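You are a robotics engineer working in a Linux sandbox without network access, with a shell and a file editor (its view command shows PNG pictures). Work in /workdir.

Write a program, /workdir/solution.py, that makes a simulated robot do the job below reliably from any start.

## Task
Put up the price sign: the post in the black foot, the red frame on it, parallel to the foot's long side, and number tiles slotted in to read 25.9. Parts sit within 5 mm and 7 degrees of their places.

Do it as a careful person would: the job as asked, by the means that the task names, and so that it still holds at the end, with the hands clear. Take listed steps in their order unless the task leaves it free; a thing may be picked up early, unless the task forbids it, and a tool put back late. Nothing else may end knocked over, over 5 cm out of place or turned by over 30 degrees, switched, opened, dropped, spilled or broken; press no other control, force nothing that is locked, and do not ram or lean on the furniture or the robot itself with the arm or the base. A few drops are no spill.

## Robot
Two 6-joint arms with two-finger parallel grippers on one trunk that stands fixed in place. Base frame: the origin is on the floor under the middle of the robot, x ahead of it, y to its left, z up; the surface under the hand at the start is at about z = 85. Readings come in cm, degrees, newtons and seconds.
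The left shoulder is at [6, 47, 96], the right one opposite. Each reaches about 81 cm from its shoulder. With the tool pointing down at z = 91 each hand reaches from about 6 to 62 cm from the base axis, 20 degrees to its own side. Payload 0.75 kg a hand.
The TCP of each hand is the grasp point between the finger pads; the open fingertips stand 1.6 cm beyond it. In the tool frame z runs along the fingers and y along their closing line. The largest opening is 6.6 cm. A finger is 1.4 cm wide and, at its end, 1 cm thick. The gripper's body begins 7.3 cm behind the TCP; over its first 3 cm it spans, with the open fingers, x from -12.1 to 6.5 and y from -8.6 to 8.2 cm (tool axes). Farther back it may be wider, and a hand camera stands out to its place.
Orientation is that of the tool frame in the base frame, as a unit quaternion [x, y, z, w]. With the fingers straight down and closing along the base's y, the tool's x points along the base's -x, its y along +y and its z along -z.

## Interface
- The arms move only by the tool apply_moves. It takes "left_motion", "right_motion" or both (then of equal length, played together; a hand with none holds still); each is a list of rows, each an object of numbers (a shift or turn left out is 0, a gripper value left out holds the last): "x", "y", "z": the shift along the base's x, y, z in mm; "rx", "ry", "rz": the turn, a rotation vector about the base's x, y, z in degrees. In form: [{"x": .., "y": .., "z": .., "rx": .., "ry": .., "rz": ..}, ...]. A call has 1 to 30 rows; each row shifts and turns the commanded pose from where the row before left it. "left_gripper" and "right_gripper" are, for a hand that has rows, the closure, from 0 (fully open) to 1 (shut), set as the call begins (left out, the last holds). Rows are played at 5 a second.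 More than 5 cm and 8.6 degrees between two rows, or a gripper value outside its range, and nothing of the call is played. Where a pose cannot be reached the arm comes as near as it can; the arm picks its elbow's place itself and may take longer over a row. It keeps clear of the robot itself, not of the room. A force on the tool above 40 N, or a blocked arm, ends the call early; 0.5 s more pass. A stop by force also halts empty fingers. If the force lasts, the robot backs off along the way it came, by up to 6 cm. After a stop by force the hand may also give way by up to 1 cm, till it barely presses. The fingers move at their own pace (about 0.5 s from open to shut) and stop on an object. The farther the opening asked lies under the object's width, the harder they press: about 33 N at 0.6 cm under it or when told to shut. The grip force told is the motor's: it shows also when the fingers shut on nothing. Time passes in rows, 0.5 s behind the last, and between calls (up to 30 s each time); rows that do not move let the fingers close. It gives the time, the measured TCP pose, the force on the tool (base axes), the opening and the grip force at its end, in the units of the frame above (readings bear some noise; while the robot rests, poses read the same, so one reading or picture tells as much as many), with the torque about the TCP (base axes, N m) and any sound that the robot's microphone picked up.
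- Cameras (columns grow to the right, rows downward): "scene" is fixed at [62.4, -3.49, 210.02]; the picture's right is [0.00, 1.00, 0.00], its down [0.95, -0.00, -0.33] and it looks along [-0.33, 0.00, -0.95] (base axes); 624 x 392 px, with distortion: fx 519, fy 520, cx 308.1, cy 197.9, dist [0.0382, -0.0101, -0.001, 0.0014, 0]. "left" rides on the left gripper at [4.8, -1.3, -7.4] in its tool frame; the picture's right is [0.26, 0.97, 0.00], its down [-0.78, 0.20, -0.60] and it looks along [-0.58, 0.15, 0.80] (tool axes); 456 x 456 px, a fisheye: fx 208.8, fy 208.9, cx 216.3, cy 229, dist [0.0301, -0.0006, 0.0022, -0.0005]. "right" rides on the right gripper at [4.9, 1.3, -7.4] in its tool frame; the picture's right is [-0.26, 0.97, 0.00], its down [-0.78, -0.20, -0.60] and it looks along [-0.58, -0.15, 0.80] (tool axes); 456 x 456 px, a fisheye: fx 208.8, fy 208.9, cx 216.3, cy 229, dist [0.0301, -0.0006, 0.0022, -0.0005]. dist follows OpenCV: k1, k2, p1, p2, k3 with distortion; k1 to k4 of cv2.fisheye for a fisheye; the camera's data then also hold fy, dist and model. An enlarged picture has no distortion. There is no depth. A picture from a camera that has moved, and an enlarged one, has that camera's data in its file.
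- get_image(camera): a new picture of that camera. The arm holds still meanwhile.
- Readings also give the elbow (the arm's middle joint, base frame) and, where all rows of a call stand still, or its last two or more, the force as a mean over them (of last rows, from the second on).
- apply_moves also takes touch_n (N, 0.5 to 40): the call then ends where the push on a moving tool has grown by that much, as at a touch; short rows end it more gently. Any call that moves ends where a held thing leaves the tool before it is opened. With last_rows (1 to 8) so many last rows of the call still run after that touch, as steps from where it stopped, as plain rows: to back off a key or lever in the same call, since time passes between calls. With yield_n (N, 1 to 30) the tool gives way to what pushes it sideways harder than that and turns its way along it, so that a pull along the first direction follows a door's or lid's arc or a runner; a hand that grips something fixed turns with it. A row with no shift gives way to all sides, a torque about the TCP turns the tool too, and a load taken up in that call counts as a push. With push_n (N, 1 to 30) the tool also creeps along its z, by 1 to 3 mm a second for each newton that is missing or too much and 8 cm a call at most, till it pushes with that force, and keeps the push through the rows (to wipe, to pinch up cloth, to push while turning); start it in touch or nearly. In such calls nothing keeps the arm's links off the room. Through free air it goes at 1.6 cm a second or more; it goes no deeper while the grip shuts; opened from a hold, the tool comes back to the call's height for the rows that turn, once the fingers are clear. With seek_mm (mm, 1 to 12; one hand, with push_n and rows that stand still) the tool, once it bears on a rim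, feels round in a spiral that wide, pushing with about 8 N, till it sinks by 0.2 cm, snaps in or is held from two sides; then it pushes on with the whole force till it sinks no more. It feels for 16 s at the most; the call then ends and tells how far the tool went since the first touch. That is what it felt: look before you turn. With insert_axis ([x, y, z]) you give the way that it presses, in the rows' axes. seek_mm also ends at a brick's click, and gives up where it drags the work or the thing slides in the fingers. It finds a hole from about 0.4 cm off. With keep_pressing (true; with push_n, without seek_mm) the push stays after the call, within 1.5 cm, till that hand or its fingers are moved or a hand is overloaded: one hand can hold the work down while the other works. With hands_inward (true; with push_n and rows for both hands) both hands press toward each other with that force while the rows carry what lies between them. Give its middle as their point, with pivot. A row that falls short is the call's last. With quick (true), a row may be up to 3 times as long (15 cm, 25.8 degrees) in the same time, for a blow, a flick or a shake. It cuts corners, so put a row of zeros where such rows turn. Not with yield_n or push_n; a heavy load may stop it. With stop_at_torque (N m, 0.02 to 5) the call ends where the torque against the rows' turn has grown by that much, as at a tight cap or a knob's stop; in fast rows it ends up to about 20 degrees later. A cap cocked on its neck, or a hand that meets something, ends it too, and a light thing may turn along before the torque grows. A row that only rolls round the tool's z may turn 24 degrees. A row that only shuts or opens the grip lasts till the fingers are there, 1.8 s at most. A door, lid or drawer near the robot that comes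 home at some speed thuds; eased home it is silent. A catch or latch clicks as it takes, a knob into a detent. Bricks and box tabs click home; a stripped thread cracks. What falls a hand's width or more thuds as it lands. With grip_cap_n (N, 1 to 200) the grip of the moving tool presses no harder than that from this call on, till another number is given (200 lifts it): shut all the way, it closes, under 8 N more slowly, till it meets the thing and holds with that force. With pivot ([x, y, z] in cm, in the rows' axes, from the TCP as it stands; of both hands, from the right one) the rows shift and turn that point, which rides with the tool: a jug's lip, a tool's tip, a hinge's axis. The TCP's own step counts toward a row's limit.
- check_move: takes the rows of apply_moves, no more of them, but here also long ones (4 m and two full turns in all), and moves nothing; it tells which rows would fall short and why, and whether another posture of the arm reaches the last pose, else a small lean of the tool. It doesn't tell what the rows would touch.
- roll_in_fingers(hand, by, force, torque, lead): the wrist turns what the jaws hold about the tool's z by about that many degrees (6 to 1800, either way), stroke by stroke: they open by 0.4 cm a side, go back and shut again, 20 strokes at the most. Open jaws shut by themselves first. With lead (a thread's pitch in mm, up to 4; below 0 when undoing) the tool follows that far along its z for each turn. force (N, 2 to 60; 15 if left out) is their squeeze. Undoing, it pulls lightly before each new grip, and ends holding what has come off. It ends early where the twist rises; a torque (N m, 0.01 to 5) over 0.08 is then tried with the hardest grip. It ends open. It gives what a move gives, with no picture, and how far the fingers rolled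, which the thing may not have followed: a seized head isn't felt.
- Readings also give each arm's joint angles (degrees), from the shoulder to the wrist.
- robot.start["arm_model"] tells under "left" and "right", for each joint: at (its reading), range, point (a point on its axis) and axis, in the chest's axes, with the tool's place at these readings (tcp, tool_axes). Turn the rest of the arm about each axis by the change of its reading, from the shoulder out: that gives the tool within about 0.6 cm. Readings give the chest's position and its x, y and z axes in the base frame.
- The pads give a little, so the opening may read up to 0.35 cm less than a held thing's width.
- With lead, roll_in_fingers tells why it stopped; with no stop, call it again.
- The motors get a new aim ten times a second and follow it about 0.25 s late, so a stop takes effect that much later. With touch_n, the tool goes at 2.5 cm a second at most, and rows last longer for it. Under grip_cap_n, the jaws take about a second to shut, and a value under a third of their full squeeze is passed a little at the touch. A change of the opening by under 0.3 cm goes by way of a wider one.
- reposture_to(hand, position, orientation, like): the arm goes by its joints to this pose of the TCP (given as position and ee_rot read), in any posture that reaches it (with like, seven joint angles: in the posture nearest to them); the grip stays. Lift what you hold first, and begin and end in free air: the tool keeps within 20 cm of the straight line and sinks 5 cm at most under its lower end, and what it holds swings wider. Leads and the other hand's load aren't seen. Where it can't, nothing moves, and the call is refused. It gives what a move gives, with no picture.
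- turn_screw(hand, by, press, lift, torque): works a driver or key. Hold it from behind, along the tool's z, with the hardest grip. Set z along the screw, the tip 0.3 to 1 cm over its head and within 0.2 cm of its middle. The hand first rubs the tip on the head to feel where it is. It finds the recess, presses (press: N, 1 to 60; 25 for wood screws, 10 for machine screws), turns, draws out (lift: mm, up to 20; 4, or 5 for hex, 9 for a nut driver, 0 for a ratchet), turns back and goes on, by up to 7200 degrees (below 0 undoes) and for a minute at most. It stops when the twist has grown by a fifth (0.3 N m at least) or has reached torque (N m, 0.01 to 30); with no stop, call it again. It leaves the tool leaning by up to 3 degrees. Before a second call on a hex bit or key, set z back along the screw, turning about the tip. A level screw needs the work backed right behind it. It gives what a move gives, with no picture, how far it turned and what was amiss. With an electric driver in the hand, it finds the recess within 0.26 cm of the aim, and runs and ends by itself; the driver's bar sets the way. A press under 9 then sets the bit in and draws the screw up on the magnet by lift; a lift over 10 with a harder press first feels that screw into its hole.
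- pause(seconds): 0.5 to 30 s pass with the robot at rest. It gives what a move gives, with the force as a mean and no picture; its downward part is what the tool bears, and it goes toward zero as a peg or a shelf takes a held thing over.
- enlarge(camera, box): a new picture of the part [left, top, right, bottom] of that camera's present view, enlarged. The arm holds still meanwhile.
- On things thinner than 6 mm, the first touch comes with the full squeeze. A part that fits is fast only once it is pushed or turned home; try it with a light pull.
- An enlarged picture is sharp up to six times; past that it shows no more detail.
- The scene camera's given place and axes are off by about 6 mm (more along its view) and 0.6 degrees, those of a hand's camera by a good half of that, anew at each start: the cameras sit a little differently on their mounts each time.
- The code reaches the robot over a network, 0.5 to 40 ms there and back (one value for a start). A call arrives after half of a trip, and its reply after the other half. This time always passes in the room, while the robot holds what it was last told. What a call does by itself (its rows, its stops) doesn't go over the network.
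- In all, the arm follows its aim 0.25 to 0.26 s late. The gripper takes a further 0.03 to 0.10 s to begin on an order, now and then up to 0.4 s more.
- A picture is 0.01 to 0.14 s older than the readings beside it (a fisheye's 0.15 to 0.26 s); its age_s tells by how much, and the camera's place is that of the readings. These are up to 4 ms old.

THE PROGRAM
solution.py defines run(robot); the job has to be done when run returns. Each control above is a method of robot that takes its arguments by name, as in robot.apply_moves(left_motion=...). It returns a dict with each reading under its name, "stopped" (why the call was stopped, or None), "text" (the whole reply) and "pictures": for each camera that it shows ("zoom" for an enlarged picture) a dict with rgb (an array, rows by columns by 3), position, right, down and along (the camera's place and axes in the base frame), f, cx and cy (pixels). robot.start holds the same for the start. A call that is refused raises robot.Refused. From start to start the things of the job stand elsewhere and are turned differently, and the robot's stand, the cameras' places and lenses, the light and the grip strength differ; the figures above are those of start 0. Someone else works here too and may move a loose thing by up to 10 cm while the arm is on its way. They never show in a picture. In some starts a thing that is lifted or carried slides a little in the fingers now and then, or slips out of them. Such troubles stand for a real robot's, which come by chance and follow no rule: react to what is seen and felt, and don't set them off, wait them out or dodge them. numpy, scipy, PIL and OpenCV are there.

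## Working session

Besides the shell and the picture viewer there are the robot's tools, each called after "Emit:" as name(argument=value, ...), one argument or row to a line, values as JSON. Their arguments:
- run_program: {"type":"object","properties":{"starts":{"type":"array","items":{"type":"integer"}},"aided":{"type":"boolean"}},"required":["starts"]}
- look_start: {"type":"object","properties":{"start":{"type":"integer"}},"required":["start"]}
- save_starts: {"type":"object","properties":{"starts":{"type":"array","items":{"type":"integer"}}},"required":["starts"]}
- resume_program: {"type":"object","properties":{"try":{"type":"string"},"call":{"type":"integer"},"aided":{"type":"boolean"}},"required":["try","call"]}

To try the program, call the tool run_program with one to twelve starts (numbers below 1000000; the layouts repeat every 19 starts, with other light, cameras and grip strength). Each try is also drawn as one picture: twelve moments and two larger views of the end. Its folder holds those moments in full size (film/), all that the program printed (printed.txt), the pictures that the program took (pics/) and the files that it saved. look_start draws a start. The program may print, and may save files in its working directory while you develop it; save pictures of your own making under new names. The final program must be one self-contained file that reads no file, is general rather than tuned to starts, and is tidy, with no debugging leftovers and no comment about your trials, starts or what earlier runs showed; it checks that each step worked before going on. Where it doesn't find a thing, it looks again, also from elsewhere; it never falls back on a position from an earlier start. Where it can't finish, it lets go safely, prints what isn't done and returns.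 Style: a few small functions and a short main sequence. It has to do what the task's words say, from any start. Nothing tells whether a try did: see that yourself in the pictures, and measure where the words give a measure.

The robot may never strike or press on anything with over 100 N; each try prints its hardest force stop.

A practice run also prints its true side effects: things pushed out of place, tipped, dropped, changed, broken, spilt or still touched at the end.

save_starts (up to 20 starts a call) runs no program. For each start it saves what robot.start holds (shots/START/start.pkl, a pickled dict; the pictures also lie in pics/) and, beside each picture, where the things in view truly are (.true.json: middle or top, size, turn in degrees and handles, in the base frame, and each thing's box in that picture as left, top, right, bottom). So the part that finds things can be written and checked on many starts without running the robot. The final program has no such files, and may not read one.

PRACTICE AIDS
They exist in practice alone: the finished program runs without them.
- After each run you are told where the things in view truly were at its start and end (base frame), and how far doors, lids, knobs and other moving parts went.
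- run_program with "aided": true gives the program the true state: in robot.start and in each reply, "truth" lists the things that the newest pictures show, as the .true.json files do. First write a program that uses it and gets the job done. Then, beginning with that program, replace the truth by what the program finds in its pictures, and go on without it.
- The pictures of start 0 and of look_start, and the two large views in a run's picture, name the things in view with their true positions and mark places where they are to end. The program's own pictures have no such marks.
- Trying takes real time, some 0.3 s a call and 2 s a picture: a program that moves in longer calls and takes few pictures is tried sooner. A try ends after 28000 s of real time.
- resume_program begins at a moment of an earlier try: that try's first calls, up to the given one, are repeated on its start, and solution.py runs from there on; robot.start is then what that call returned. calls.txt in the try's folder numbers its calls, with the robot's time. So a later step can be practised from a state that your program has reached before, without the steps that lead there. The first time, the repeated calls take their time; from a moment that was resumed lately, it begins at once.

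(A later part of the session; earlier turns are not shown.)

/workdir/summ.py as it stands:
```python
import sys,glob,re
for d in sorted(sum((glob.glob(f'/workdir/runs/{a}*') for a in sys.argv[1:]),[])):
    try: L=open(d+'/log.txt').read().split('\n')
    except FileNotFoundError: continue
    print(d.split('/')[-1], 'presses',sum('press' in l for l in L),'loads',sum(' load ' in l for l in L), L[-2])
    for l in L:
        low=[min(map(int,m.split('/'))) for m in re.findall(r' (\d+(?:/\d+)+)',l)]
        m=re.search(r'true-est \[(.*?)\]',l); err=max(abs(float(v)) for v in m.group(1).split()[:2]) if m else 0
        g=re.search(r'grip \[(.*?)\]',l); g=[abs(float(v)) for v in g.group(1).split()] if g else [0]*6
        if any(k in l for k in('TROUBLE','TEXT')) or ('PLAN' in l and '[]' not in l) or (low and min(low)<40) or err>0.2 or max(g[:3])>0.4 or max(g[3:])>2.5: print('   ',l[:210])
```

Emit:
run_program(
  starts=[12,13,23,27,21,22,24,25,26,28,29,30],
  aided=true,
)

```text
start 12: the program ran to its end; ended at 519 s after 254 calls; force stops 0; side effects: none; picture: runs/030_start12/film.png
truly, at the start (base frame, cm): sign foot middle [41.6, -8.3, 86.9], turned -101.0 degrees; sign post middle [54.0, -26.1, 91.1], turned -96.0 degrees; price frame middle [45.9, 6.0, 88.8], turned -179.0 degrees; number two tile middle [49.5, -43.8, 88.9], turned -96.0 degrees; number five tile middle [56.3, -32.0, 88.9], turned -96.0 degrees; number nine tile middle [55.1, -44.3, 88.9], turned -96.0 degrees; power switch middle [62.7, 10.5, 90.0], turned to 10.0 degrees (shut -10.0, open 10.0); clear key middle [67.5, 8.0, 89.9], slid to -0.0 (shut 0.0, open 0.3); print key middle [67.5, 13.0, 89.9], slid to -0.0 (shut 0.0, open 0.3)
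truly, at the end (base frame, cm): sign foot middle [41.6, -8.3, 86.9], turned -101.0 degrees; sign post middle [41.6, -8.3, 91.7], turned -11.0 degrees; price frame middle [41.6, -8.3, 98.6], turned -101.0 degrees; number two tile middle [42.2, -5.1, 101.1], turned -101.0 degrees; number five tile middle [41.4, -9.4, 101.1], turned -101.0 degrees; number nine tile middle [40.4, -14.4, 101.1], turned -101.0 degrees; number one tile middle [49.9, -37.6, 88.9], turned -95.0 degrees; number eight tile middle [50.5, -31.4, 88.9], turned -96.0 degrees; number four tile middle [55.5, -38.1, 88.9], turned -95.0 degrees; tile holder middle [52.9, -35.9, 86.2], turned -95.0 degrees
truly, parts that move: power switch turns from -10 (shut) to 10 (open) degrees: 10 at the start, 10 to 10 on the way, 10 at the end; clear key slides from 0 (shut) to 3 (open) mm: -0 at the start, -0 to -0 on the way, -0 at the end; print key slides from 0 (shut) to 3 (open) mm: -0 at the start, -0 to -0 on the way, -0 at the end; left bench drawer slides from 0 (shut) to 380 (open) mm: 0 at the start, 0 to 0 on the way, 0 at the end; printer lid turns from 0 (shut) to 105 (open) degrees: -0 at the start, -0 to -0 on the way, -0 at the end; right bench drawer slides from 0 (shut) to 380 (open) mm: 0 at the start, 0 to 0 on the way, 0 at the end

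start 13: the program ran to its end; ended at 560 s after 273 calls; force stops 0; side effects: none; picture: runs/030_start13/film.png
truly, at the start (base frame, cm): sign foot middle [38.1, 4.7, 86.9], turned 170.0 degrees; sign post middle [35.8, -6.5, 91.1], turned -78.0 degrees; price frame middle [36.6, 22.1, 88.8], turned -45.0 degrees; number two tile middle [36.9, -24.6, 88.9], turned -78.0 degrees; number five tile middle [39.7, -11.3, 88.9], turned -78.0 degrees; number nine tile middle [42.4, -23.5, 88.9], turned -78.0 degrees; number eight tile middle [34.3, -12.5, 88.9], turned -78.0 degrees; number one tile middle [35.6, -18.6, 88.9], turned -78.0 degrees; number four tile middle [41.1, -17.4, 88.9], turned -78.0 degrees; tile holder middle [37.9, -16.0, 86.2], turned -78.0 degrees; power switch middle [52.7, 30.5, 90.0], turned to 10.0 degrees (shut -10.0, open 10.0); clear key middle [57.5, 28.0, 89.9], slid to -0.0 (shut 0.0, open 0.3); print key middle [57.5, 33.0, 89.9], slid to -0.0 (shut 0.0, open 0.3); left bench drawer middle [42.2, -11.2, 69.1], slid to 0.0 (shut 0.0, open 38.0); price station middle [66.5, 21.5, 95.7], turned -90.0 degrees; right-foot cream plush mule middle [67.0, -7.6, 88.8], turned -87.0 degrees
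truly, at the end (base frame, cm): sign foot middle [32.8, 4.1, 86.9], turned -166.0 degrees; sign post middle [32.8, 4.2, 91.7], turned 14.0 degrees; price frame middle [32.7, 4.1, 98.6], turned -166.0 degrees; number two tile middle [35.9, 4.9, 101.1], turned -166.0 degrees; number five tile middle [31.6, 3.8, 101.1], turned -166.0 degrees; number nine tile middle [26.7, 2.6, 101.1], turned -166.0 degrees; number one tile middle [35.5, -18.6, 88.9], turned -78.0 degrees; number four tile middle [40.9, -17.4, 88.9], turned -77.0 degrees; number eight tile middle [34.1, -12.6, 88.9], turned -78.0 degrees; tile holder middle [37.8, -16.1, 86.2], turned -78.0 degrees
truly, parts that move: power switch turns from -10 (shut) to 10 (open) degrees: 10 at the start, 10 to 10 on the way, 10 at the end; clear key slides from 0 (shut) to 3 (open) mm: -0 at the start, -0 to -0 on the way, -0 at the end; print key slides from 0 (shut) to 3 (open) mm: -0 at the start, -0 to -0 on the way, -0 at the end; left bench drawer slides from 0 (shut) to 380 (open) mm: 0 at the start, 0 to 0 on the way, 0 at the end; printer lid turns from 0 (shut) to 105 (open) degrees: -0 at the start, -0 to -0 on the way, -0 at the end; right bench drawer slides from 0 (shut) to 380 (open) mm: 0 at the start, 0 to 0 on the way, 0 at the end

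start 23: the program ran to its end; ended at 660 s after 317 calls; force stops 0; side effects: none; picture: runs/030_start23/film.png
truly, at the start (base frame, cm): sign foot middle [36.1, 0.0, 86.9], turned -17.0 degrees; sign post middle [30.7, -15.5, 91.1], turned -63.0 degrees; price frame middle [36.2, 19.2, 88.8], turned 19.0 degrees; number two tile middle [36.2, -32.9, 88.9], turned -63.0 degrees; number five tile middle [35.7, -19.3, 88.9], turned -63.0 degrees; number nine tile middle [41.3, -30.4, 88.9], turned -63.0 degrees; number eight tile middle [30.7, -21.8, 88.9], turned -63.0 degrees; number four tile middle [38.5, -24.8, 88.9], turned -63.0 degrees; number one tile middle [33.5, -27.3, 88.9], turned -63.0 degrees; tile holder middle [35.1, -24.3, 86.2], turned -63.0 degrees; power switch middle [52.7, 20.5, 90.0], turned to 10.0 degrees (shut -10.0, open 10.0); clear key middle [57.5, 18.0, 89.9], slid to -0.0 (shut 0.0, open 0.3); print key middle [57.5, 23.0, 89.9], slid to -0.0 (shut 0.0, open 0.3); right-foot cream plush mule middle [67.0, -17.6, 88.8], turned -87.0 degrees; left bench drawer middle [42.2, -21.2, 69.1], slid to 0.0 (shut 0.0, open 38.0); price station middle [66.5, 11.5, 95.7], turned -90.0 degrees
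truly, at the end (base frame, cm): sign foot middle [33.1, -2.2, 86.9], turned -6.0 degrees; sign post middle [33.1, -2.2, 91.7], turned -6.0 degrees; price frame middle [33.1, -2.2, 98.6], turned 174.0 degrees; number two tile middle [36.4, -2.6, 101.1], turned 174.0 degrees; number five tile middle [32.0, -2.1, 101.1], turned 174.0 degrees; number nine tile middle [26.9, -1.6, 101.1], turned 174.0 degrees; number one tile middle [33.4, -27.4, 88.9], turned -63.0 degrees; number four tile middle [38.4, -24.9, 88.9], turned -63.0 degrees; number eight tile middle [30.6, -21.8, 88.9], turned -64.0 degrees; tile holder middle [35.0, -24.3, 86.2], turned -64.0 degrees
truly, parts that move: power switch turns from -10 (shut) to 10 (open) degrees: 10 at the start, 10 to 10 on the way, 10 at the end; clear key slides from 0 (shut) to 3 (open) mm: -0 at the start, -0 to -0 on the way, -0 at the end; print key slides from 0 (shut) to 3 (open) mm: -0 at the start, -0 to -0 on the way, -0 at the end; left bench drawer slides from 0 (shut) to 380 (open) mm: 0 at the start, 0 to 0 on the way, 0 at the end; printer lid turns from 0 (shut) to 105 (open) degrees: -0 at the start, -0 to -0 on the way, -0 at the end

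start 27: the program ran to its end; ended at 698 s after 322 calls; force stops 1, the hardest at 40 N; side effects: none; picture: runs/030_start27/film.png
truly, at the start (base frame, cm): sign foot middle [45.5, 5.8, 86.9], turned 84.0 degrees; sign post middle [40.4, -9.1, 91.1], turned -87.0 degrees; price frame middle [49.4, 21.9, 88.8], turned 168.0 degrees; number two tile middle [38.4, -27.3, 88.9], turned -87.0 degrees; number five tile middle [43.4, -14.6, 88.9], turned -87.0 degrees; number nine tile middle [44.0, -27.0, 88.9], turned -87.0 degrees; number eight tile middle [37.8, -14.9, 88.9], turned -87.0 degrees; number one tile middle [38.1, -21.1, 88.9], turned -87.0 degrees; number four tile middle [43.7, -20.8, 88.9], turned -87.0 degrees; tile holder middle [40.8, -18.9, 86.2], turned -87.0 degrees; power switch middle [62.7, 30.5, 90.0], turned to 10.0 degrees (shut -10.0, open 10.0); clear key middle [67.5, 28.0, 89.9], slid to -0.0 (shut 0.0, open 0.3); print key middle [67.5, 33.0, 89.9], slid to -0.0 (shut 0.0, open 0.3); left bench drawer middle [52.2, -11.2, 69.1], slid to 0.0 (shut 0.0, open 38.0)
truly, at the end (base frame, cm): sign foot middle [42.0, 3.8, 86.9], turned 85.0 degrees; sign post middle [42.0, 3.8, 91.7], turned -5.0 degrees; price frame middle [42.0, 3.7, 98.6], turned -95.0 degrees; number two tile middle [42.3, 7.0, 101.1], turned -95.0 degrees; number five tile middle [41.9, 2.6, 101.1], turned -95.0 degrees; number nine tile middle [41.5, -2.5, 101.1], turned -95.0 degrees; number one tile middle [38.1, -21.1, 88.9], turned -87.0 degrees; number four tile middle [43.7, -20.8, 88.9], turned -87.0 degrees; number eight tile middle [37.8, -14.9, 88.9], turned -87.0 degrees; tile holder middle [40.8, -18.9, 86.2], turned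 -87.0 degrees
truly, parts that move: power switch turns from -10 (shut) to 10 (open) degrees: 10 at the start, 10 to 10 on the way, 10 at the end; clear key slides from 0 (shut) to 3 (open) mm: -0 at the start, -0 to -0 on the way, -0 at the end; print key slides from 0 (shut) to 3 (open) mm: -0 at the start, -0 to -0 on the way, -0 at the end; left bench drawer slides from 0 (shut) to 380 (open) mm: 0 at the start, 0 to 0 on the way, 0 at the end; printer lid turns from 0 (shut) to 105 (open) degrees: -0 at the start, -0 to -0 on the way, -0 at the end; right bench drawer slides from 0 (shut) to 380 (open) mm: 0 at the start, 0 to 0 on the way, 0 at the end
Setback: the left arm stopped: out of reach

start 21: the program ran to its end; ended at 510 s after 255 calls; force stops 0; side effects: none; picture: runs/030_start21/film.png
truly, at the start (base frame, cm): sign foot middle [38.8, 0.5, 86.9], turned 86.0 degrees; sign post middle [36.9, -15.0, 91.1], turned -82.0 degrees; price frame middle [39.4, 22.1, 88.8], turned -47.0 degrees; number two tile middle [36.7, -33.2, 88.9], turned -82.0 degrees; number five tile middle [40.5, -20.1, 88.9], turned -82.0 degrees; number nine tile middle [42.2, -32.4, 88.9], turned -82.0 degrees; power switch middle [52.7, 25.5, 90.0], turned to 10.0 degrees (shut -10.0, open 10.0); clear key middle [57.5, 23.0, 89.9], slid to -0.0 (shut 0.0, open 0.3); print key middle [57.5, 28.0, 89.9], slid to -0.0 (shut 0.0, open 0.3); right-foot black cat slipper middle [67.0, -68.5, 89.4], turned -88.0 degrees; left-foot black cat slipper middle [67.0, -80.3, 89.4], turned -91.0 degrees; price station middle [66.5, 16.5, 95.7], turned -90.0 degrees; number eight tile middle [34.9, -20.9, 88.9], turned -82.0 degrees; right-foot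 grey fur-lined slipper middle [67.0, -53.1, 89.6], turned 104.0 degrees; delivery tray middle [67.5, -86.5, 88.5], turned -90.0 degrees; right-foot pink corduroy mule middle [67.0, -92.3, 89.1], turned -89.0 degrees
truly, at the end (base frame, cm): sign foot middle [38.8, 0.5, 86.9], turned 86.0 degrees; sign post middle [38.8, 0.5, 91.7], turned -4.0 degrees; price frame middle [38.8, 0.5, 98.6], turned -94.0 degrees; number two tile middle [38.9, 3.7, 101.1], turned -94.0 degrees; number five tile middle [38.7, -0.6, 101.1], turned -94.0 degrees; number nine tile middle [38.3, -5.7, 101.1], turned -94.0 degrees; number one tile middle [35.8, -27.1, 88.9], turned -82.0 degrees; number four tile middle [41.3, -26.3, 88.9], turned -82.0 degrees; number eight tile middle [34.9, -20.9, 88.9], turned -82.0 degrees; tile holder middle [38.3, -24.7, 86.2], turned -82.0 degrees; power switch middle [52.7, 25.5, 90.0], turned to 10.0 degrees (shut -10.0, open 10.0)
truly, parts that move: power switch turns from -10 (shut) to 10 (open) degrees: 10 at the start, 10 to 10 on the way, 10 at the end; clear key slides from 0 (shut) to 3 (open) mm: -0 at the start, -0 to -0 on the way, -0 at the end; print key slides from 0 (shut) to 3 (open) mm: -0 at the start, -0 to -0 on the way, -0 at the end; left bench drawer slides from 0 (shut) to 380 (open) mm: 0 at the start, 0 to 0 on the way, 0 at the end; printer lid turns from 0 (shut) to 105 (open) degrees: -0 at the start, -0 to -0 on the way, -0 at the end

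start 22: the program ran to its end; ended at 508 s after 265 calls; force stops 0; side effects: none; picture: runs/030_start22/film.png
truly, at the start (base frame, cm): sign foot middle [35.0, -7.7, 86.9], turned -164.0 degrees; sign post middle [43.8, -26.6, 91.1], turned -101.0 degrees; price frame middle [39.9, 7.6, 88.8], turned 28.0 degrees; number two tile middle [37.5, -43.7, 88.9], turned -101.0 degrees; number five tile middle [45.4, -32.7, 88.9], turned -101.0 degrees; number nine tile middle [43.0, -44.8, 88.9], turned -101.0 degrees; number eight tile middle [40.0, -31.6, 88.9], turned -101.0 degrees; number one tile middle [38.7, -37.6, 88.9], turned -101.0 degrees; number four tile middle [44.2, -38.7, 88.9], turned -101.0 degrees; tile holder middle [41.9, -36.2, 86.2], turned -101.0 degrees; power switch middle [52.7, 10.5, 90.0], turned to 10.0 degrees (shut -10.0, open 10.0); clear key middle [57.5, 8.0, 89.9], slid to -0.0 (shut 0.0, open 0.3); print key middle [57.5, 13.0, 89.9], slid to -0.0 (shut 0.0, open 0.3); right-foot cream plush mule middle [67.0, -27.6, 88.8], turned -87.0 degrees; price station middle [66.5, 1.5, 95.7], turned -90.0 degrees; left-foot cream plush mule middle [67.0, -39.9, 88.7], turned -93.0 degrees
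truly, at the end (base frame, cm): sign foot middle [35.0, -7.7, 86.9], turned -164.0 degrees; sign post middle [35.0, -7.7, 91.7], turned -74.0 degrees; price frame middle [35.0, -7.7, 98.6], turned 15.0 degrees; number two tile middle [31.8, -8.5, 101.1], turned 15.0 degrees; number five tile middle [36.0, -7.4, 101.1], turned 15.0 degrees; number nine tile middle [41.0, -6.1, 101.1], turned 15.0 degrees; number one tile middle [38.7, -37.6, 88.9], turned -101.0 degrees; number four tile middle [44.2, -38.7, 88.9], turned -101.0 degrees; number eight tile middle [40.0, -31.6, 88.9], turned -101.0 degrees; tile holder middle [41.9, -36.2, 86.2], turned -101.0 degrees
truly, parts that move: power switch turns from -10 (shut) to 10 (open) degrees: 10 at the start, 10 to 10 on the way, 10 at the end; clear key slides from 0 (shut) to 3 (open) mm: -0 at the start, -0 to -0 on the way, -0 at the end; print key slides from 0 (shut) to 3 (open) mm: -0 at the start, -0 to -0 on the way, -0 at the end; printer lid turns from 0 (shut) to 105 (open) degrees: -0 at the start, -0 to -0 on the way, -0 at the end; left bench drawer slides from 0 (shut) to 380 (open) mm: 0 at the start, 0 to 0 on the way, 0 at the end

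start 24: the program ran to its end; ended at 547 s after 269 calls; force stops 0; side effects: none; picture: runs/030_start24/film.png
truly, at the start (base frame, cm): sign foot middle [31.7, -2.5, 86.9], turned 173.0 degrees; sign post middle [38.5, -19.3, 91.1], turned -86.0 degrees; price frame middle [43.1, 3.1, 88.8], turned -91.0 degrees; number two tile middle [37.1, -37.5, 88.9], turned -86.0 degrees; number five tile middle [41.7, -24.7, 88.9], turned -86.0 degrees; number nine tile middle [42.6, -37.1, 88.9], turned -86.0 degrees; number one tile middle [36.6, -31.3, 88.9], turned -86.0 degrees; number eight tile middle [36.1, -25.1, 88.9], turned -86.0 degrees; number four tile middle [42.2, -30.9, 88.9], turned -86.0 degrees; tile holder middle [39.2, -29.1, 86.2], turned -86.0 degrees; power switch middle [52.7, 15.5, 90.0], turned to 10.0 degrees (shut -10.0, open 10.0); right-foot cream plush mule middle [67.0, -22.6, 88.8], turned -87.0 degrees; left-foot cream plush mule middle [67.0, -35.0, 88.7], turned -93.0 degrees; clear key middle [57.5, 13.0, 89.9], slid to -0.0 (shut 0.0, open 0.3); print key middle [57.5, 18.0, 89.9], slid to -0.0 (shut 0.0, open 0.3); left bench drawer middle [42.2, -26.2, 69.1], slid to 0.0 (shut 0.0, open 38.0)
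truly, at the end (base frame, cm): sign foot middle [31.7, -2.5, 86.9], turned 173.0 degrees; sign post middle [31.7, -2.5, 91.7], turned -8.0 degrees; price frame middle [31.7, -2.5, 98.6], turned 172.0 degrees; number two tile middle [34.9, -2.9, 101.1], turned 172.0 degrees; number five tile middle [30.5, -2.3, 101.1], turned 172.0 degrees; number nine tile middle [25.5, -1.6, 101.1], turned 172.0 degrees; number one tile middle [36.4, -31.3, 88.9], turned -86.0 degrees; number four tile middle [42.0, -30.9, 88.9], turned -85.0 degrees; number eight tile middle [35.9, -25.1, 88.9], turned -86.0 degrees; tile holder middle [39.0, -29.1, 86.2], turned -86.0 degrees
truly, parts that move: power switch turns from -10 (shut) to 10 (open) degrees: 10 at the start, 10 to 10 on the way, 10 at the end; clear key slides from 0 (shut) to 3 (open) mm: -0 at the start, -0 to -0 on the way, -0 at the end; print key slides from 0 (shut) to 3 (open) mm: -0 at the start, -0 to -0 on the way, -0 at the end; left bench drawer slides from 0 (shut) to 380 (open) mm: 0 at the start, 0 to 0 on the way, 0 at the end; printer lid turns from 0 (shut) to 105 (open) degrees: -0 at the start, -0 to -0 on the way, -0 at the end; right bench drawer slides from 0 (shut) to 380 (open) mm: 0 at the start, 0 to 0 on the way, 0 at the end

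start 25: the program ran to its end; ended at 635 s after 307 calls; force stops 1, the hardest at 50 N; side effects: none; picture: runs/030_start25/film.png
truly, at the start (base frame, cm): sign foot middle [38.5, 7.8, 86.9], turned 69.0 degrees; sign post middle [33.9, -8.9, 91.1], turned -57.0 degrees; price frame middle [36.8, 26.4, 88.8], turned 149.0 degrees; number two tile middle [41.4, -25.4, 88.9], turned -57.0 degrees; number five tile middle [39.3, -12.0, 88.9], turned -57.0 degrees; number nine tile middle [46.1, -22.4, 88.9], turned -57.0 degrees; number eight tile middle [34.6, -15.1, 88.9], turned -57.0 degrees; power switch middle [52.7, 30.5, 90.0], turned to 10.0 degrees (shut -10.0, open 10.0); number one tile middle [38.0, -20.3, 88.9], turned -57.0 degrees; number four tile middle [42.7, -17.2, 88.9], turned -57.0 degrees; tile holder middle [39.2, -17.1, 86.2], turned -57.0 degrees; clear key middle [57.5, 28.0, 89.9], slid to -0.0 (shut 0.0, open 0.3); print key middle [57.5, 33.0, 89.9], slid to -0.0 (shut 0.0, open 0.3); price station middle [66.5, 21.5, 95.7], turned -90.0 degrees; left bench drawer middle [42.2, -11.2, 69.1], slid to 0.0 (shut 0.0, open 38.0); printer lid middle [74.9, 30.5, 93.9], turned to -0.0 degrees (shut 0.0, open 105.0)
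truly, at the end (base frame, cm): sign foot middle [32.9, 5.3, 86.9], turned 73.0 degrees; sign post middle [32.9, 5.3, 91.7], turned -107.0 degrees; price frame middle [32.9, 5.3, 98.6], turned -107.0 degrees; number two tile middle [33.8, 8.4, 101.1], turned -107.0 degrees; number five tile middle [32.5, 4.3, 101.1], turned -107.0 degrees; number nine tile middle [31.0, -0.7, 101.1], turned -107.0 degrees; number one tile middle [37.9, -20.4, 88.9], turned -57.0 degrees; power switch middle [52.7, 30.5, 90.0], turned to 10.0 degrees (shut -10.0, open 10.0); number eight tile middle [34.5, -15.2, 88.9], turned -57.0 degrees; number four tile middle [42.6, -17.3, 88.9], turned -57.0 degrees; print key middle [57.5, 33.0, 89.9], slid to -0.0 (shut 0.0, open 0.3); tile holder middle [39.1, -17.2, 86.2], turned -57.0 degrees
truly, parts that move: power switch turns from -10 (shut) to 10 (open) degrees: 10 at the start, 10 to 10 on the way, 10 at the end; clear key slides from 0 (shut) to 3 (open) mm: -0 at the start, -0 to -0 on the way, -0 at the end; print key slides from 0 (shut) to 3 (open) mm: -0 at the start, -0 to -0 on the way, -0 at the end; left bench drawer slides from 0 (shut) to 380 (open) mm: 0 at the start, 0 to 0 on the way, 0 at the end; printer lid turns from 0 (shut) to 105 (open) degrees: -0 at the start, -0 to -0 on the way, -0 at the end
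Setback: the left arm stopped: stopped in row 11 (left hand): the force on the tool passed its limit at 50 N (the readings are from after the stop); the commanded pose is now the measured one

start 26: the program ran to its end; ended at 577 s after 280 calls; force stops 0; side effects: none; picture: runs/030_start26/film.png
truly, at the start (base frame, cm): sign foot middle [31.6, 3.8, 86.9], turned -27.0 degrees; sign post middle [39.9, -17.6, 91.1], turned -97.0 degrees; price frame middle [44.6, -1.8, 88.8], turned -102.0 degrees; number two tile middle [34.9, -35.1, 88.9], turned -97.0 degrees; number five tile middle [42.0, -23.5, 88.9], turned -97.0 degrees; number nine tile middle [40.5, -35.8, 88.9], turned -97.0 degrees; number eight tile middle [36.4, -22.8, 88.9], turned -97.0 degrees; number one tile middle [35.7, -29.0, 88.9], turned -97.0 degrees; number four tile middle [41.2, -29.6, 88.9], turned -97.0 degrees; tile holder middle [38.7, -27.3, 86.2], turned -97.0 degrees; power switch middle [52.7, 15.5, 90.0], turned to 10.0 degrees (shut -10.0, open 10.0); clear key middle [57.5, 13.0, 89.9], slid to -0.0 (shut 0.0, open 0.3); print key middle [57.5, 18.0, 89.9], slid to -0.0 (shut 0.0, open 0.3); right-foot cream plush mule middle [67.0, -22.6, 88.8], turned -87.0 degrees; left bench drawer middle [42.2, -26.2, 69.1], slid to 0.0 (shut 0.0, open 38.0); left-foot cream plush mule middle [67.0, -34.9, 88.7], turned -93.0 degrees
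truly, at the end (base frame, cm): sign foot middle [31.6, -0.2, 86.9], turned -2.0 degrees; sign post middle [31.6, -0.2, 91.7], turned -2.0 degrees; price frame middle [31.6, -0.2, 98.6], turned 178.0 degrees; number two tile middle [34.9, -0.3, 101.1], turned 178.0 degrees; number five tile middle [30.4, -0.1, 101.1], turned 178.0 degrees; number nine tile middle [25.3, -0.1, 101.1], turned 178.0 degrees; number one tile middle [35.6, -29.0, 88.9], turned -97.0 degrees; number four tile middle [41.2, -29.6, 88.9], turned -97.0 degrees; number eight tile middle [36.4, -22.8, 88.9], turned -97.0 degrees; tile holder middle [38.6, -27.3, 86.2], turned -97.0 degrees
truly, parts that move: power switch turns from -10 (shut) to 10 (open) degrees: 10 at the start, 10 to 10 on the way, 10 at the end; clear key slides from 0 (shut) to 3 (open) mm: -0 at the start, -0 to -0 on the way, -0 at the end; print key slides from 0 (shut) to 3 (open) mm: -0 at the start, -0 to -0 on the way, -0 at the end; left bench drawer slides from 0 (shut) to 380 (open) mm: 0 at the start, 0 to 0 on the way, 0 at the end; printer lid turns from 0 (shut) to 105 (open) degrees: -0 at the start, -0 to -0 on the way, -0 at the end

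start 28: the program ran to its end; ended at 544 s after 273 calls; force stops 0; side effects: none; picture: runs/030_start28/film.png
truly, at the start (base frame, cm): sign foot middle [31.6, 8.2, 86.9], turned -79.0 degrees; sign post middle [35.0, -10.7, 91.1], turned -68.0 degrees; price frame middle [44.5, 3.3, 88.8], turned -102.0 degrees; number two tile middle [39.3, -28.4, 88.9], turned -68.0 degrees; number five tile middle [39.7, -14.8, 88.9], turned -68.0 degrees; number nine tile middle [44.4, -26.3, 88.9], turned -68.0 degrees; number eight tile middle [34.6, -16.9, 88.9], turned -68.0 degrees; number one tile middle [36.9, -22.7, 88.9], turned -68.0 degrees; number four tile middle [42.1, -20.5, 88.9], turned -68.0 degrees; tile holder middle [38.7, -19.8, 86.2], turned -68.0 degrees; power switch middle [52.7, 30.5, 90.0], turned to 10.0 degrees (shut -10.0, open 10.0); left bench drawer middle [42.2, -11.2, 69.1], slid to 0.0 (shut 0.0, open 38.0); left-foot cream plush mule middle [67.0, -20.0, 88.7], turned -93.0 degrees; clear key middle [57.5, 28.0, 89.9], slid to -0.0 (shut 0.0, open 0.3); right-foot cream plush mule middle [67.0, -7.6, 88.8], turned -87.0 degrees; print key middle [57.5, 33.0, 89.9], slid to -0.0 (shut 0.0, open 0.3)
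truly, at the end (base frame, cm): sign foot middle [31.4, 8.4, 86.9], turned -104.0 degrees; sign post middle [31.4, 8.4, 91.7], turned -14.0 degrees; price frame middle [31.4, 8.3, 98.6], turned -104.0 degrees; number two tile middle [32.1, 11.5, 101.1], turned -104.0 degrees; number five tile middle [31.1, 7.3, 101.1], turned -104.0 degrees; number nine tile middle [29.9, 2.3, 101.1], turned -104.0 degrees; number one tile middle [36.8, -22.7, 88.9], turned -68.0 degrees; power switch middle [52.7, 30.5, 90.0], turned to 10.0 degrees (shut -10.0, open 10.0); number eight tile middle [34.5, -17.0, 88.9], turned -68.0 degrees; number four tile middle [42.0, -20.6, 88.9], turned -68.0 degrees; tile holder middle [38.7, -19.8, 86.2], turned -68.0 degrees; print key middle [57.5, 33.0, 89.9], slid to -0.0 (shut 0.0, open 0.3)
truly, parts that move: power switch turns from -10 (shut) to 10 (open) degrees: 10 at the start, 10 to 10 on the way, 10 at the end; left bench drawer slides from 0 (shut) to 380 (open) mm: 0 at the start, 0 to 0 on the way, 0 at the end; clear key slides from 0 (shut) to 3 (open) mm: -0 at the start, -0 to -0 on the way, -0 at the end; print key slides from 0 (shut) to 3 (open) mm: -0 at the start, -0 to -0 on the way, -0 at the end; printer lid turns from 0 (shut) to 105 (open) degrees: -0 at the start, -0 to -0 on the way, -0 at the end; right bench drawer slides from 0 (shut) to 380 (open) mm: 0 at the start, 0 to 0 on the way, 0 at the end

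start 29: the program ran to its end; ended at 608 s after 291 calls; force stops 0; side effects: none; picture: runs/030_start29/film.png
truly, at the start (base frame, cm): sign foot middle [37.7, 1.8, 86.9], turned 145.0 degrees; sign post middle [33.2, -13.3, 91.1], turned -85.0 degrees; price frame middle [37.5, 21.2, 88.8], turned 4.0 degrees; number two tile middle [32.0, -31.5, 88.9], turned -85.0 degrees; number five tile middle [36.4, -18.7, 88.9], turned -85.0 degrees; number nine tile middle [37.5, -31.0, 88.9], turned -85.0 degrees; number eight tile middle [30.9, -19.2, 88.9], turned -85.0 degrees; number one tile middle [31.4, -25.3, 88.9], turned -85.0 degrees; number four tile middle [37.0, -24.9, 88.9], turned -85.0 degrees; tile holder middle [34.0, -23.1, 86.2], turned -85.0 degrees; power switch middle [52.7, 25.5, 90.0], turned to 10.0 degrees (shut -10.0, open 10.0); clear key middle [57.5, 23.0, 89.9], slid to -0.0 (shut 0.0, open 0.3); print key middle [57.5, 28.0, 89.9], slid to -0.0 (shut 0.0, open 0.3); price station middle [66.5, 16.5, 95.7], turned -90.0 degrees; left bench drawer middle [42.2, -16.2, 69.1], slid to 0.0 (shut 0.0, open 38.0); right-foot cream plush mule middle [67.0, -12.6, 88.8], turned -87.0 degrees
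truly, at the end (base frame, cm): sign foot middle [34.9, -0.8, 86.9], turned 118.0 degrees; sign post middle [34.9, -0.8, 91.7], turned -62.0 degrees; price frame middle [34.9, -0.8, 98.6], turned -62.0 degrees; number two tile middle [33.4, 2.1, 101.1], turned -62.0 degrees; number five tile middle [35.5, -1.8, 101.1], turned -62.0 degrees; number nine tile middle [37.8, -6.3, 101.1], turned -62.0 degrees; number one tile middle [31.2, -25.4, 88.9], turned -85.0 degrees; number four tile middle [36.7, -24.8, 88.9], turned -84.0 degrees; number eight tile middle [30.6, -19.2, 88.9], turned -85.0 degrees; tile holder middle [33.8, -23.1, 86.2], turned -85.0 degrees; power switch middle [52.7, 25.5, 90.0], turned to 10.0 degrees (shut -10.0, open 10.0)
truly, parts that move: power switch turns from -10 (shut) to 10 (open) degrees: 10 at the start, 10 to 10 on the way, 10 at the end; clear key slides from 0 (shut) to 3 (open) mm: -0 at the start, -0 to -0 on the way, -0 at the end; print key slides from 0 (shut) to 3 (open) mm: -0 at the start, -0 to -0 on the way, -0 at the end; left bench drawer slides from 0 (shut) to 380 (open) mm: 0 at the start, 0 to 0 on the way, 0 at the end; printer lid turns from 0 (shut) to 105 (open) degrees: -0 at the start, -0 to -0 on the way, -0 at the end

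start 30: the program ran to its end; ended at 547 s after 270 calls; force stops 0; side effects: none; picture: runs/030_start30/film.png
truly, at the start (base frame, cm): sign foot middle [45.9, -7.1, 86.9], turned 97.0 degrees; sign post middle [51.8, -23.2, 91.1], turned -106.0 degrees; price frame middle [47.0, 13.7, 88.8], turned 149.0 degrees; number two tile middle [44.0, -39.7, 88.9], turned -106.0 degrees; number five tile middle [52.9, -29.4, 88.9], turned -106.0 degrees; number nine tile middle [49.4, -41.3, 88.9], turned -106.0 degrees; power switch middle [62.7, 15.5, 90.0], turned to 10.0 degrees (shut -10.0, open 10.0); clear key middle [67.5, 13.0, 89.9], slid to -0.0 (shut 0.0, open 0.3); right bench drawer middle [52.2, -73.9, 69.1], slid to 0.0 (shut 0.0, open 38.0); print key middle [67.5, 18.0, 89.9], slid to -0.0 (shut 0.0, open 0.3)
truly, at the end (base frame, cm): sign foot middle [45.9, -7.1, 86.9], turned 97.0 degrees; sign post middle [45.9, -7.1, 91.7], turned -83.0 degrees; price frame middle [45.9, -7.2, 98.6], turned -83.0 degrees; number two tile middle [45.5, -3.9, 101.1], turned -83.0 degrees; number five tile middle [46.0, -8.2, 101.1], turned -83.0 degrees; number nine tile middle [46.6, -13.3, 101.1], turned -83.0 degrees; number one tile middle [45.6, -33.7, 88.9], turned -107.0 degrees; number four tile middle [51.0, -35.3, 88.9], turned -106.0 degrees; number eight tile middle [47.4, -27.8, 88.9], turned -107.0 degrees; tile holder middle [48.9, -32.6, 86.2], turned -107.0 degrees
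truly, parts that move: power switch turns from -10 (shut) to 10 (open) degrees: 10 at the start, 10 to 10 on the way, 10 at the end; clear key slides from 0 (shut) to 3 (open) mm: -0 at the start, -0 to -0 on the way, -0 at the end; right bench drawer slides from 0 (shut) to 380 (open) mm: 0 at the start, 0 to 0 on the way, 0 at the end; print key slides from 0 (shut) to 3 (open) mm: -0 at the start, -0 to -0 on the way, -0 at the end; left bench drawer slides from 0 (shut) to 380 (open) mm: 0 at the start, 0 to 0 on the way, 0 at the end; printer lid turns from 0 (shut) to 105 (open) degrees: -0 at the start, -0 to -0 on the way, -0 at the end
```

```bash
cd /workdir; python summ.py 030 | cut -c1-250; grep -h inspect runs/030*/log.txt | awk '{print $4,$5,$6,$7,$8}' | tr -d '[]' | awk '{print $1,$2,$3,$4}' | sort | awk '{printf "%s %s/%s/%s; ", substr($1,1,1),$2,$3,$4}'
```

```text
030_start12 presses 5 loads 10 [254 518s] END cpu 73
    [97 194s] s015 load frame off [ 0.70 -0.41  3.06  0.13 -3.06  0.62] grip [ 0.13  0.01  0.09 -0.48  3.12 -0.25] 93/95/87/79 81/86/100/94 true-est [ 0.00  0.01 -0.20] yaw 0 tilts 3 0
    [103 203s] s016 load frame off [-0.21  0.01  1.37  0.24  0.49 -0.24] grip [ 0.14  0.01  0.08 -0.49  3.01 -0.27] 94/95/83/83 95/85/100/94 true-est [-0.03  0.02 -0.22] yaw 0 tilts 0 0
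    [139 280s] s020 load tile off [ 0.28  0.11  1.93 -0.31 -1.82 -0.45] grip [ 0.35 -0.01  0.46 -0.72  0.36 -0.23] 92/81/96/76 94/91/99/100 true-est [0.00 0.02 0.04] yaw -1 tilts 2 0
    [146 289s] s021 load tile off [-0.06  0.12  1.03 -0.27  0.11 -0.20] grip [ 0.35 -0.01  0.49 -0.69  0.41 -0.20] 93/81/99/75 80/93/96/100 true-est [ 0.04 -0.04  0.05] yaw -1 tilts 0 0
030_start13 presses 5 loads 10 [273 560s] END cpu 80
    [34 68s] PLAN 0 [('foot', [-4.0, 0.0], 26)] 5s
    [205 420s] s028 load tile off [ 0.12 -0.22  2.79 -0.58  2.69  1.60] grip [ 0.37  0.01  0.72 -0.98 -3.23  0.12] 90/90/95/91 97/89/100/97 true-est [ 0.02 -0.00 -0.07] yaw -1 tilts 1 1
    [212 430s] s029 load tile off [ 0.01  0.13  0.88  0.21 -0.53 -0.66] grip [ 0.36  0.01  0.76 -0.46 -3.03  0.51] 90/90/95/87 90/91/87/99 true-est [ 0.01  0.00 -0.05] yaw -0 tilts 2 1
030_start21 presses 5 loads 11 [255 510s] END cpu 78
    [99 198s] s016 load frame off [-0.72 -0.15  1.88 -2.61  4.77  0.29] grip [-0.01 -0.01  0.24  0.08  3.89 -0.10] 97/97/100/100 79/75/100/97 true-est [-0.05  0.00 -0.01] yaw 1 tilts 5 0
    [106 207s] s017 load frame off [-0.55  0.18  0.88 -0.40  2.70 -0.06] grip [-0.02  0.01  0.31  0.35  6.54 -0.24] 97/100/97/100 97/89/100/97 true-est [-0.14  0.04 -0.03] yaw 0 tilts 3 0
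    [113 217s] s018 load frame off [ 0.02 -0.06  0.78 -0.40  0.22  0.16] grip [-0.01  0.01  0.31  0.32  6.52 -0.28] 96/100/96/100 85/93/100/97 true-est [-0.17  0.02 -0.03] yaw 1 tilts 0 0
    [148 295s] s022 load tile off [ 0.26  0.37  2.31  1.23 -2.67 -0.40] grip [ 0.55 -0.01  0.39  0.04  1.85 -0.72] 89/70/75/75 94/85/100/92 true-est [-0.01 -0.08 -0.05] yaw -1 tilts 3 0
    [155 304s] s023 load tile off [ 0.03 -0.04  1.08 -0.59 -0.15  0.14] grip [ 0.55 -0.01  0.33 -0.06  1.72 -0.77] 91/77/93/73 80/80/100/95 true-est [-0.01 -0.09 -0.03] yaw -0 tilts 1 0
030_start22 presses 6 loads 11 [265 508s] END cpu 74
030_start23 presses 7 loads 13 [317 660s] END cpu 101
    [34 61s] PLAN 180 [('foot', [-4.0, -2.0], 13)] 4s
    [119 244s] s018 load frame off [ 0.76  0.52  2.44 -0.61 -2.02 -0.46] grip [0.05 0.02 0.05 0.87 0.73 0.06] 85/56/99/51 78/70/82/74 true-est [ 0.04  0.40 -0.18] yaw 0 tilts 2 0
    [128 259s] s019 load frame off [-0.13 -0.07  1.17 -0.70  0.55 -0.19] grip [ 0.06  0.03  0.08  0.96  0.97 -0.12] 85/39/69/17 70/75/100/76 true-est [ 0.05  0.60 -0.22] yaw 1 tilts 1 0
    [150 302s] s021 load frame off [ 0.07  0.27  1.13  0.72 -0.35 -0.06] grip [ 0.05  0.02  0.05  1.01  0.76 -0.15] 84/67/98/52 80/77/73/81 true-est [ 0.04  0.32 -0.18] yaw 1 tilts 0 0
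    [165 332s] s022 load frame off [-0.00 -0.09  1.05 -2.44  0.15  0.21] grip [ 0.06  0.03  0.07  0.92  1.01 -0.26] 84/91/97/93 82/70/99/71 true-est [-0.01  0.27 -0.20] yaw 1 tilts 1 0
    [199 407s] s026 load tile off [ 0.51 -0.43  2.56 -0.54 -0.44  0.28] grip [-0.00 -0.01  0.31 -0.41  1.09  0.27] 93/69/21/68 70/100/99/96 true-est [-0.02  0.08  0.10] yaw -0 tilts 1 0
030_start24 presses 5 loads 10 [269 547s] END cpu 74
    [200 391s] s027 load tile off [-0.03  0.12  1.27  0.15  0.15  0.01] grip [ 0.31 -0.02  0.42 -0.24  0.88  0.15] 92/85/95/77 84/81/100/92 true-est [-0.07 -0.01  0.08] yaw -0 tilts 0 0
    [246 498s] s031 load tile off [-0.50 -0.05  1.74  2.40  4.15  0.06] grip [ 0.48  0.01  1.16 -0.07 -4.05 -0.09] 90/81/93/82 91/62/96/86 true-est [ 0.02 -0.06  0.01] yaw -0 tilts 5 0
    [253 509s] s032 load tile off [ 0.08  0.27  1.04 -0.47 -0.04  0.27] grip [ 0.49  0.01  1.10 -0.32 -4.13 -0.38] 87/94/79/76 81/76/94/98 true-est [ 0.07 -0.03 -0.02] yaw -0 tilts 1 0
030_start25 presses 5 loads 10 [307 635s] END cpu 103
    [34 67s] PLAN 180 [('foot', [-4.0, -2.0], 0)] 8s
    [51 111s] TEXT stopped in row 11 (left hand): the force on the tool passed its limit at 50 N (the readings are from after the stop); the commanded pose is now the measured one ['stops so far: 1, the hardest at 
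    [51 111s] TROUBLE the left arm stopped: stopped in row 11 (left hand): the force on the tool passed its limit at 50 N (the readings are from after the stop); the commanded pose is now the measured one
    [52 112s] TEXT None ['stops so far: 1, the hardest at 50 N']
    [53 114s] TEXT None ['stops so far: 1, the hardest at 50 N']
    [60 121s] PLAN 180 [('foot', [-4.0, 2.0], 0)] 4s
    [189 390s] s026 load tile off [-0.07 -0.03  2.60 -2.30 -1.07  0.26] grip [ 0.04  0.01 -0.06 -0.25 -0.31  0.21] 88/73/25/84 94/95/100/95 true-est [ 0.08  0.02 -0.13] yaw -0 tilts 2 0
    [198 405s] s027 load tile off [-0.07 -0.09  1.35  0.18 -0.06  0.36] grip [-0.01 -0.00  0.02 -0.37  0.08  0.09] 86/81/29/73 93/90/100/100 true-est [ 0.10 -0.01 -0.08] yaw -0 tilts 0 0
030_start26 presses 5 loads 10 [280 577s] END cpu 81
    [34 66s] PLAN 0 [('foot', [0.0, -4.0], 26)] 7s
    [129 257s] s019 load frame off [-0.05 -0.26  1.41 -0.31  0.16 -0.06] grip [-0.08  0.00  0.09  0.51  0.27 -0.07] 94/78/91/11 82/84/100/81 true-est [-0.04 -0.14 -0.36] yaw 1 tilts 0 0
030_start27 presses 6 loads 12 [322 698s] END cpu 120
    [34 71s] PLAN 0 [('foot', [-4.0, -2.0], 0)] 16s
    [78 190s] s013 load post off [-0.35 -0.07  3.22 -0.00  1.45  1.04] grip [ 0.32 -0.01  0.44  0.27 -0.12  0.03] 89/100/97/100 100/75/91/85 true-est [ 0.05  0.02 -0.02] yaw 1 tilts 2 0
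    [86 203s] s014 load post off [ 0.07 -0.08  1.29 -0.09  0.23 -0.04] grip [ 0.36 -0.01  0.41  0.42 -0.19  0.09] 95/100/96/100 93/76/89/75 true-est [ 0.02  0.01 -0.09] yaw 1 tilts 0 0
    [102 247s] TEXT None ['left hand out of reach, approached as far as the arm can: row 25 (row 25: joint 5 at its end (1 is at the shoulder); short by 1.1 cm and 1.0 degrees)']
    [102 247s] TROUBLE the left arm stopped: out of reach
    [103 248s] TEXT stopped (left hand): the force on the tool passed its limit at 40 N (the readings are from after the stop); the commanded pose is now the measured one ['stops so far: 1, the hardest at 40 N', 's
    [104 249s] TEXT None ['stops so far: 1, the hardest at 40 N']
    [105 250s] TEXT None ['stops so far: 1, the hardest at 40 N']
    [136 318s] s019 load frame off [-0.22 -0.19  2.02 -0.63  0.14  0.43] grip [ 0.17 -0.02 -0.13  0.39 -5.36 -0.07] 96/100/92/100 74/100/99/91 true-est [ 0.33  0.10 -0.17] yaw 1 tilts 2 0
    [145 334s] s020 load frame off [ 0.07  0.65  1.28 -0.83  0.33 -0.04] grip [ 0.16 -0.03 -0.13  0.37 -5.35 -0.02] 96/78/97/91 81/98/100/78 true-est [-0.00  0.05 -0.23] yaw 0 tilts 1 0
    [154 350s] s021 load frame off [ 0.21 -0.19  1.21 -1.17 -0.11  0.27] grip [ 0.15 -0.02 -0.12  0.47 -5.32 -0.12] 99/79/92/66 66/97/93/89 true-est [ 0.22  0.11 -0.16] yaw -0 tilts 0 0
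    [199 445s] s026 load tile off [ 0.17 -0.07  0.68  0.18 -1.32  0.07] grip [ 0.02 -0.01  0.47 -0.33  3.36 -0.22] 90/75/69/81 67/79/78/78 true-est [ 0.03  0.06 -0.72] yaw -0 tilts 1 0
    [219 486s] s027 load tile off [ 0.15 -0.02  0.26 -0.78  0.03 -0.16] grip [ 0.63 -0.01  0.84 -0.46  3.00  0.15] 92/78/100/73 79/86/94/99 true-est [0.08 0.03 0.01] yaw 0 tilts 0 0
030_start28 presses 5 loads 10 [273 544s] END cpu 77
    [34 63s] PLAN 180 [('foot', [0.0, 0.0], -26)] 1s
030_start29 presses 5 loads 12 [291 608s] END cpu 103
    [34 65s] PLAN 180 [('foot', [-4.0, -2.0], -26)] 7s
    [39 80s] s008 look right foot [ 0.14 -0.16  0.06 -0.14 -0.53 -0.57] 95/5
    [117 244s] s018 load frame off [ 0.08 -0.20  2.55 -1.90  2.00 -0.61] grip [0.17 0.01 0.09 0.66 0.02 0.12] 89/72/90/68 73/69/99/74 true-est [-0.07  0.34 -0.40] yaw -0 tilts 2 0
    [172 356s] s024 load tile off [-0.34  0.06  3.61 -2.23 -0.83  0.69] grip [-0.08 -0.00 -0.09 -1.03 -1.16 -0.58] 75/65/47/80 75/91/26/100 true-est [ 0.24 -0.10 -0.01] yaw 0 tilts 2 0
    [187 383s] s026 load tile off [-0.19 -0.00  1.44 -1.10  0.23  0.44] grip [-0.11  0.00 -0.23 -0.66 -0.78 -0.26] 64/38/73/87 47/93/90/100 true-est [ 0.09 -0.21 -0.18] yaw -0 tilts 1 0
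    [203 419s]   inspect tile [ 0.63  0.64 -0.01] true-est [ 0.17 -0.23 -0.13] yaw -1 tilts 2 0
    [246 508s]   inspect tile [ 0.37  0.41 -0.00] true-est [ 0.05 -0.34 -0.05] yaw -1 tilts 0 0
    [269 560s] s035 load tile off [ 0.12 -0.22  3.72 -0.53  1.49  1.28] grip [ 0.08 -0.00  0.08 -0.50 -0.30 -0.16] 81/85/63/74 76/85/32/95 true-est [ 0.11 -0.01 -0.18] yaw -0 tilts 1 0
    [275 568s] s036 load tile off [ 0.21 -0.04  0.72 -1.09 -0.60 -0.77] grip [ 0.10  0.00 -0.03 -0.23 -0.10  0.32] 82/81/29/78 76/89/27/98 true-est [ 0.02 -0.05 -0.01] yaw 1 tilts 1 0
030_start30 presses 6 loads 10 [270 547s] END cpu 85
    [34 70s] PLAN 180 [('frame', [0.0, 0.0], 60)] 13s
f 0.93/0.89/-0.03; f 0.97/0.67/-0.06; f 0.97/0.88/-0.02; f 0.98/0.80/-0.09; f 0.98/0.84/-0.07; f 0.98/0.91/0.01; f 0.98/0.98/-0.01; f 0.99/0.65/-0.08; f 0.99/0.89/-0.02; f 0.99/0.98/-0.02; f 0.99/0.98/-0.08; f 1.00/0.89/-0.02; p 0.78/0.79/-0.01; p 0.83/0.90/-0.12; p 0.83/0.93/-0.11; p 0.87/0.86/-0.02; p 0.87/0.87/-0.01; p 0.89/0.87/-0.01; p 0.89/0.94/-0.06; p 0.91/0.91/-0.00; p 0.92/0.95/-0.01; p 0.93/0.92/-0.05; p 0.95/0.91/-0.03; p 0.96/0.96/0.10; t 0.37/0.41/-0.00; t 0.41/0.98/0.10; t 0.53/0.93/0.09; t 0.63/0.64/-0.01; t 0.68/0.95/-0.08; t 0.70/0.67/0.01; t 0.70/0.76/0.11; t 0.71/0.76/0.00; t 0.71/0.93/-0.05; t 0.72/0.71/-0.00; t 0.72/0.72/0.00; t 0.73/0.97/0.05; t 0.74/0.76/0.04; t 0.75/0.76/0.04; t 0.76/0.98/0.09; t 0.83/0.84/-0.00; t 0.86/0.86/0.04; t 0.88/0.92/0.04; t 0.91/0.94/0.05; t 0.93/0.95/0.00; t 0.93/0.98/0.06; t 0.95/0.95/0.01; t 0.97/0.96/-0.01; t 0.97/0.98/-0.06; t 0.98/0.98/0.02; t 0.99/0.98/-0.01; t 0.99/0.98/0.06; t 0.99/0.99/0.00; t 0.99/1.00/0.05; t 0.99/1.00/0.06; t 1.00/0.98/-0.00; t 1.00/0.99/0.04; t 1.00/1.00/-0.02; t 1.00/1.00/0.00; t 1.00/1.00/0.01; t 1.00/1.00/0.05; 
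```

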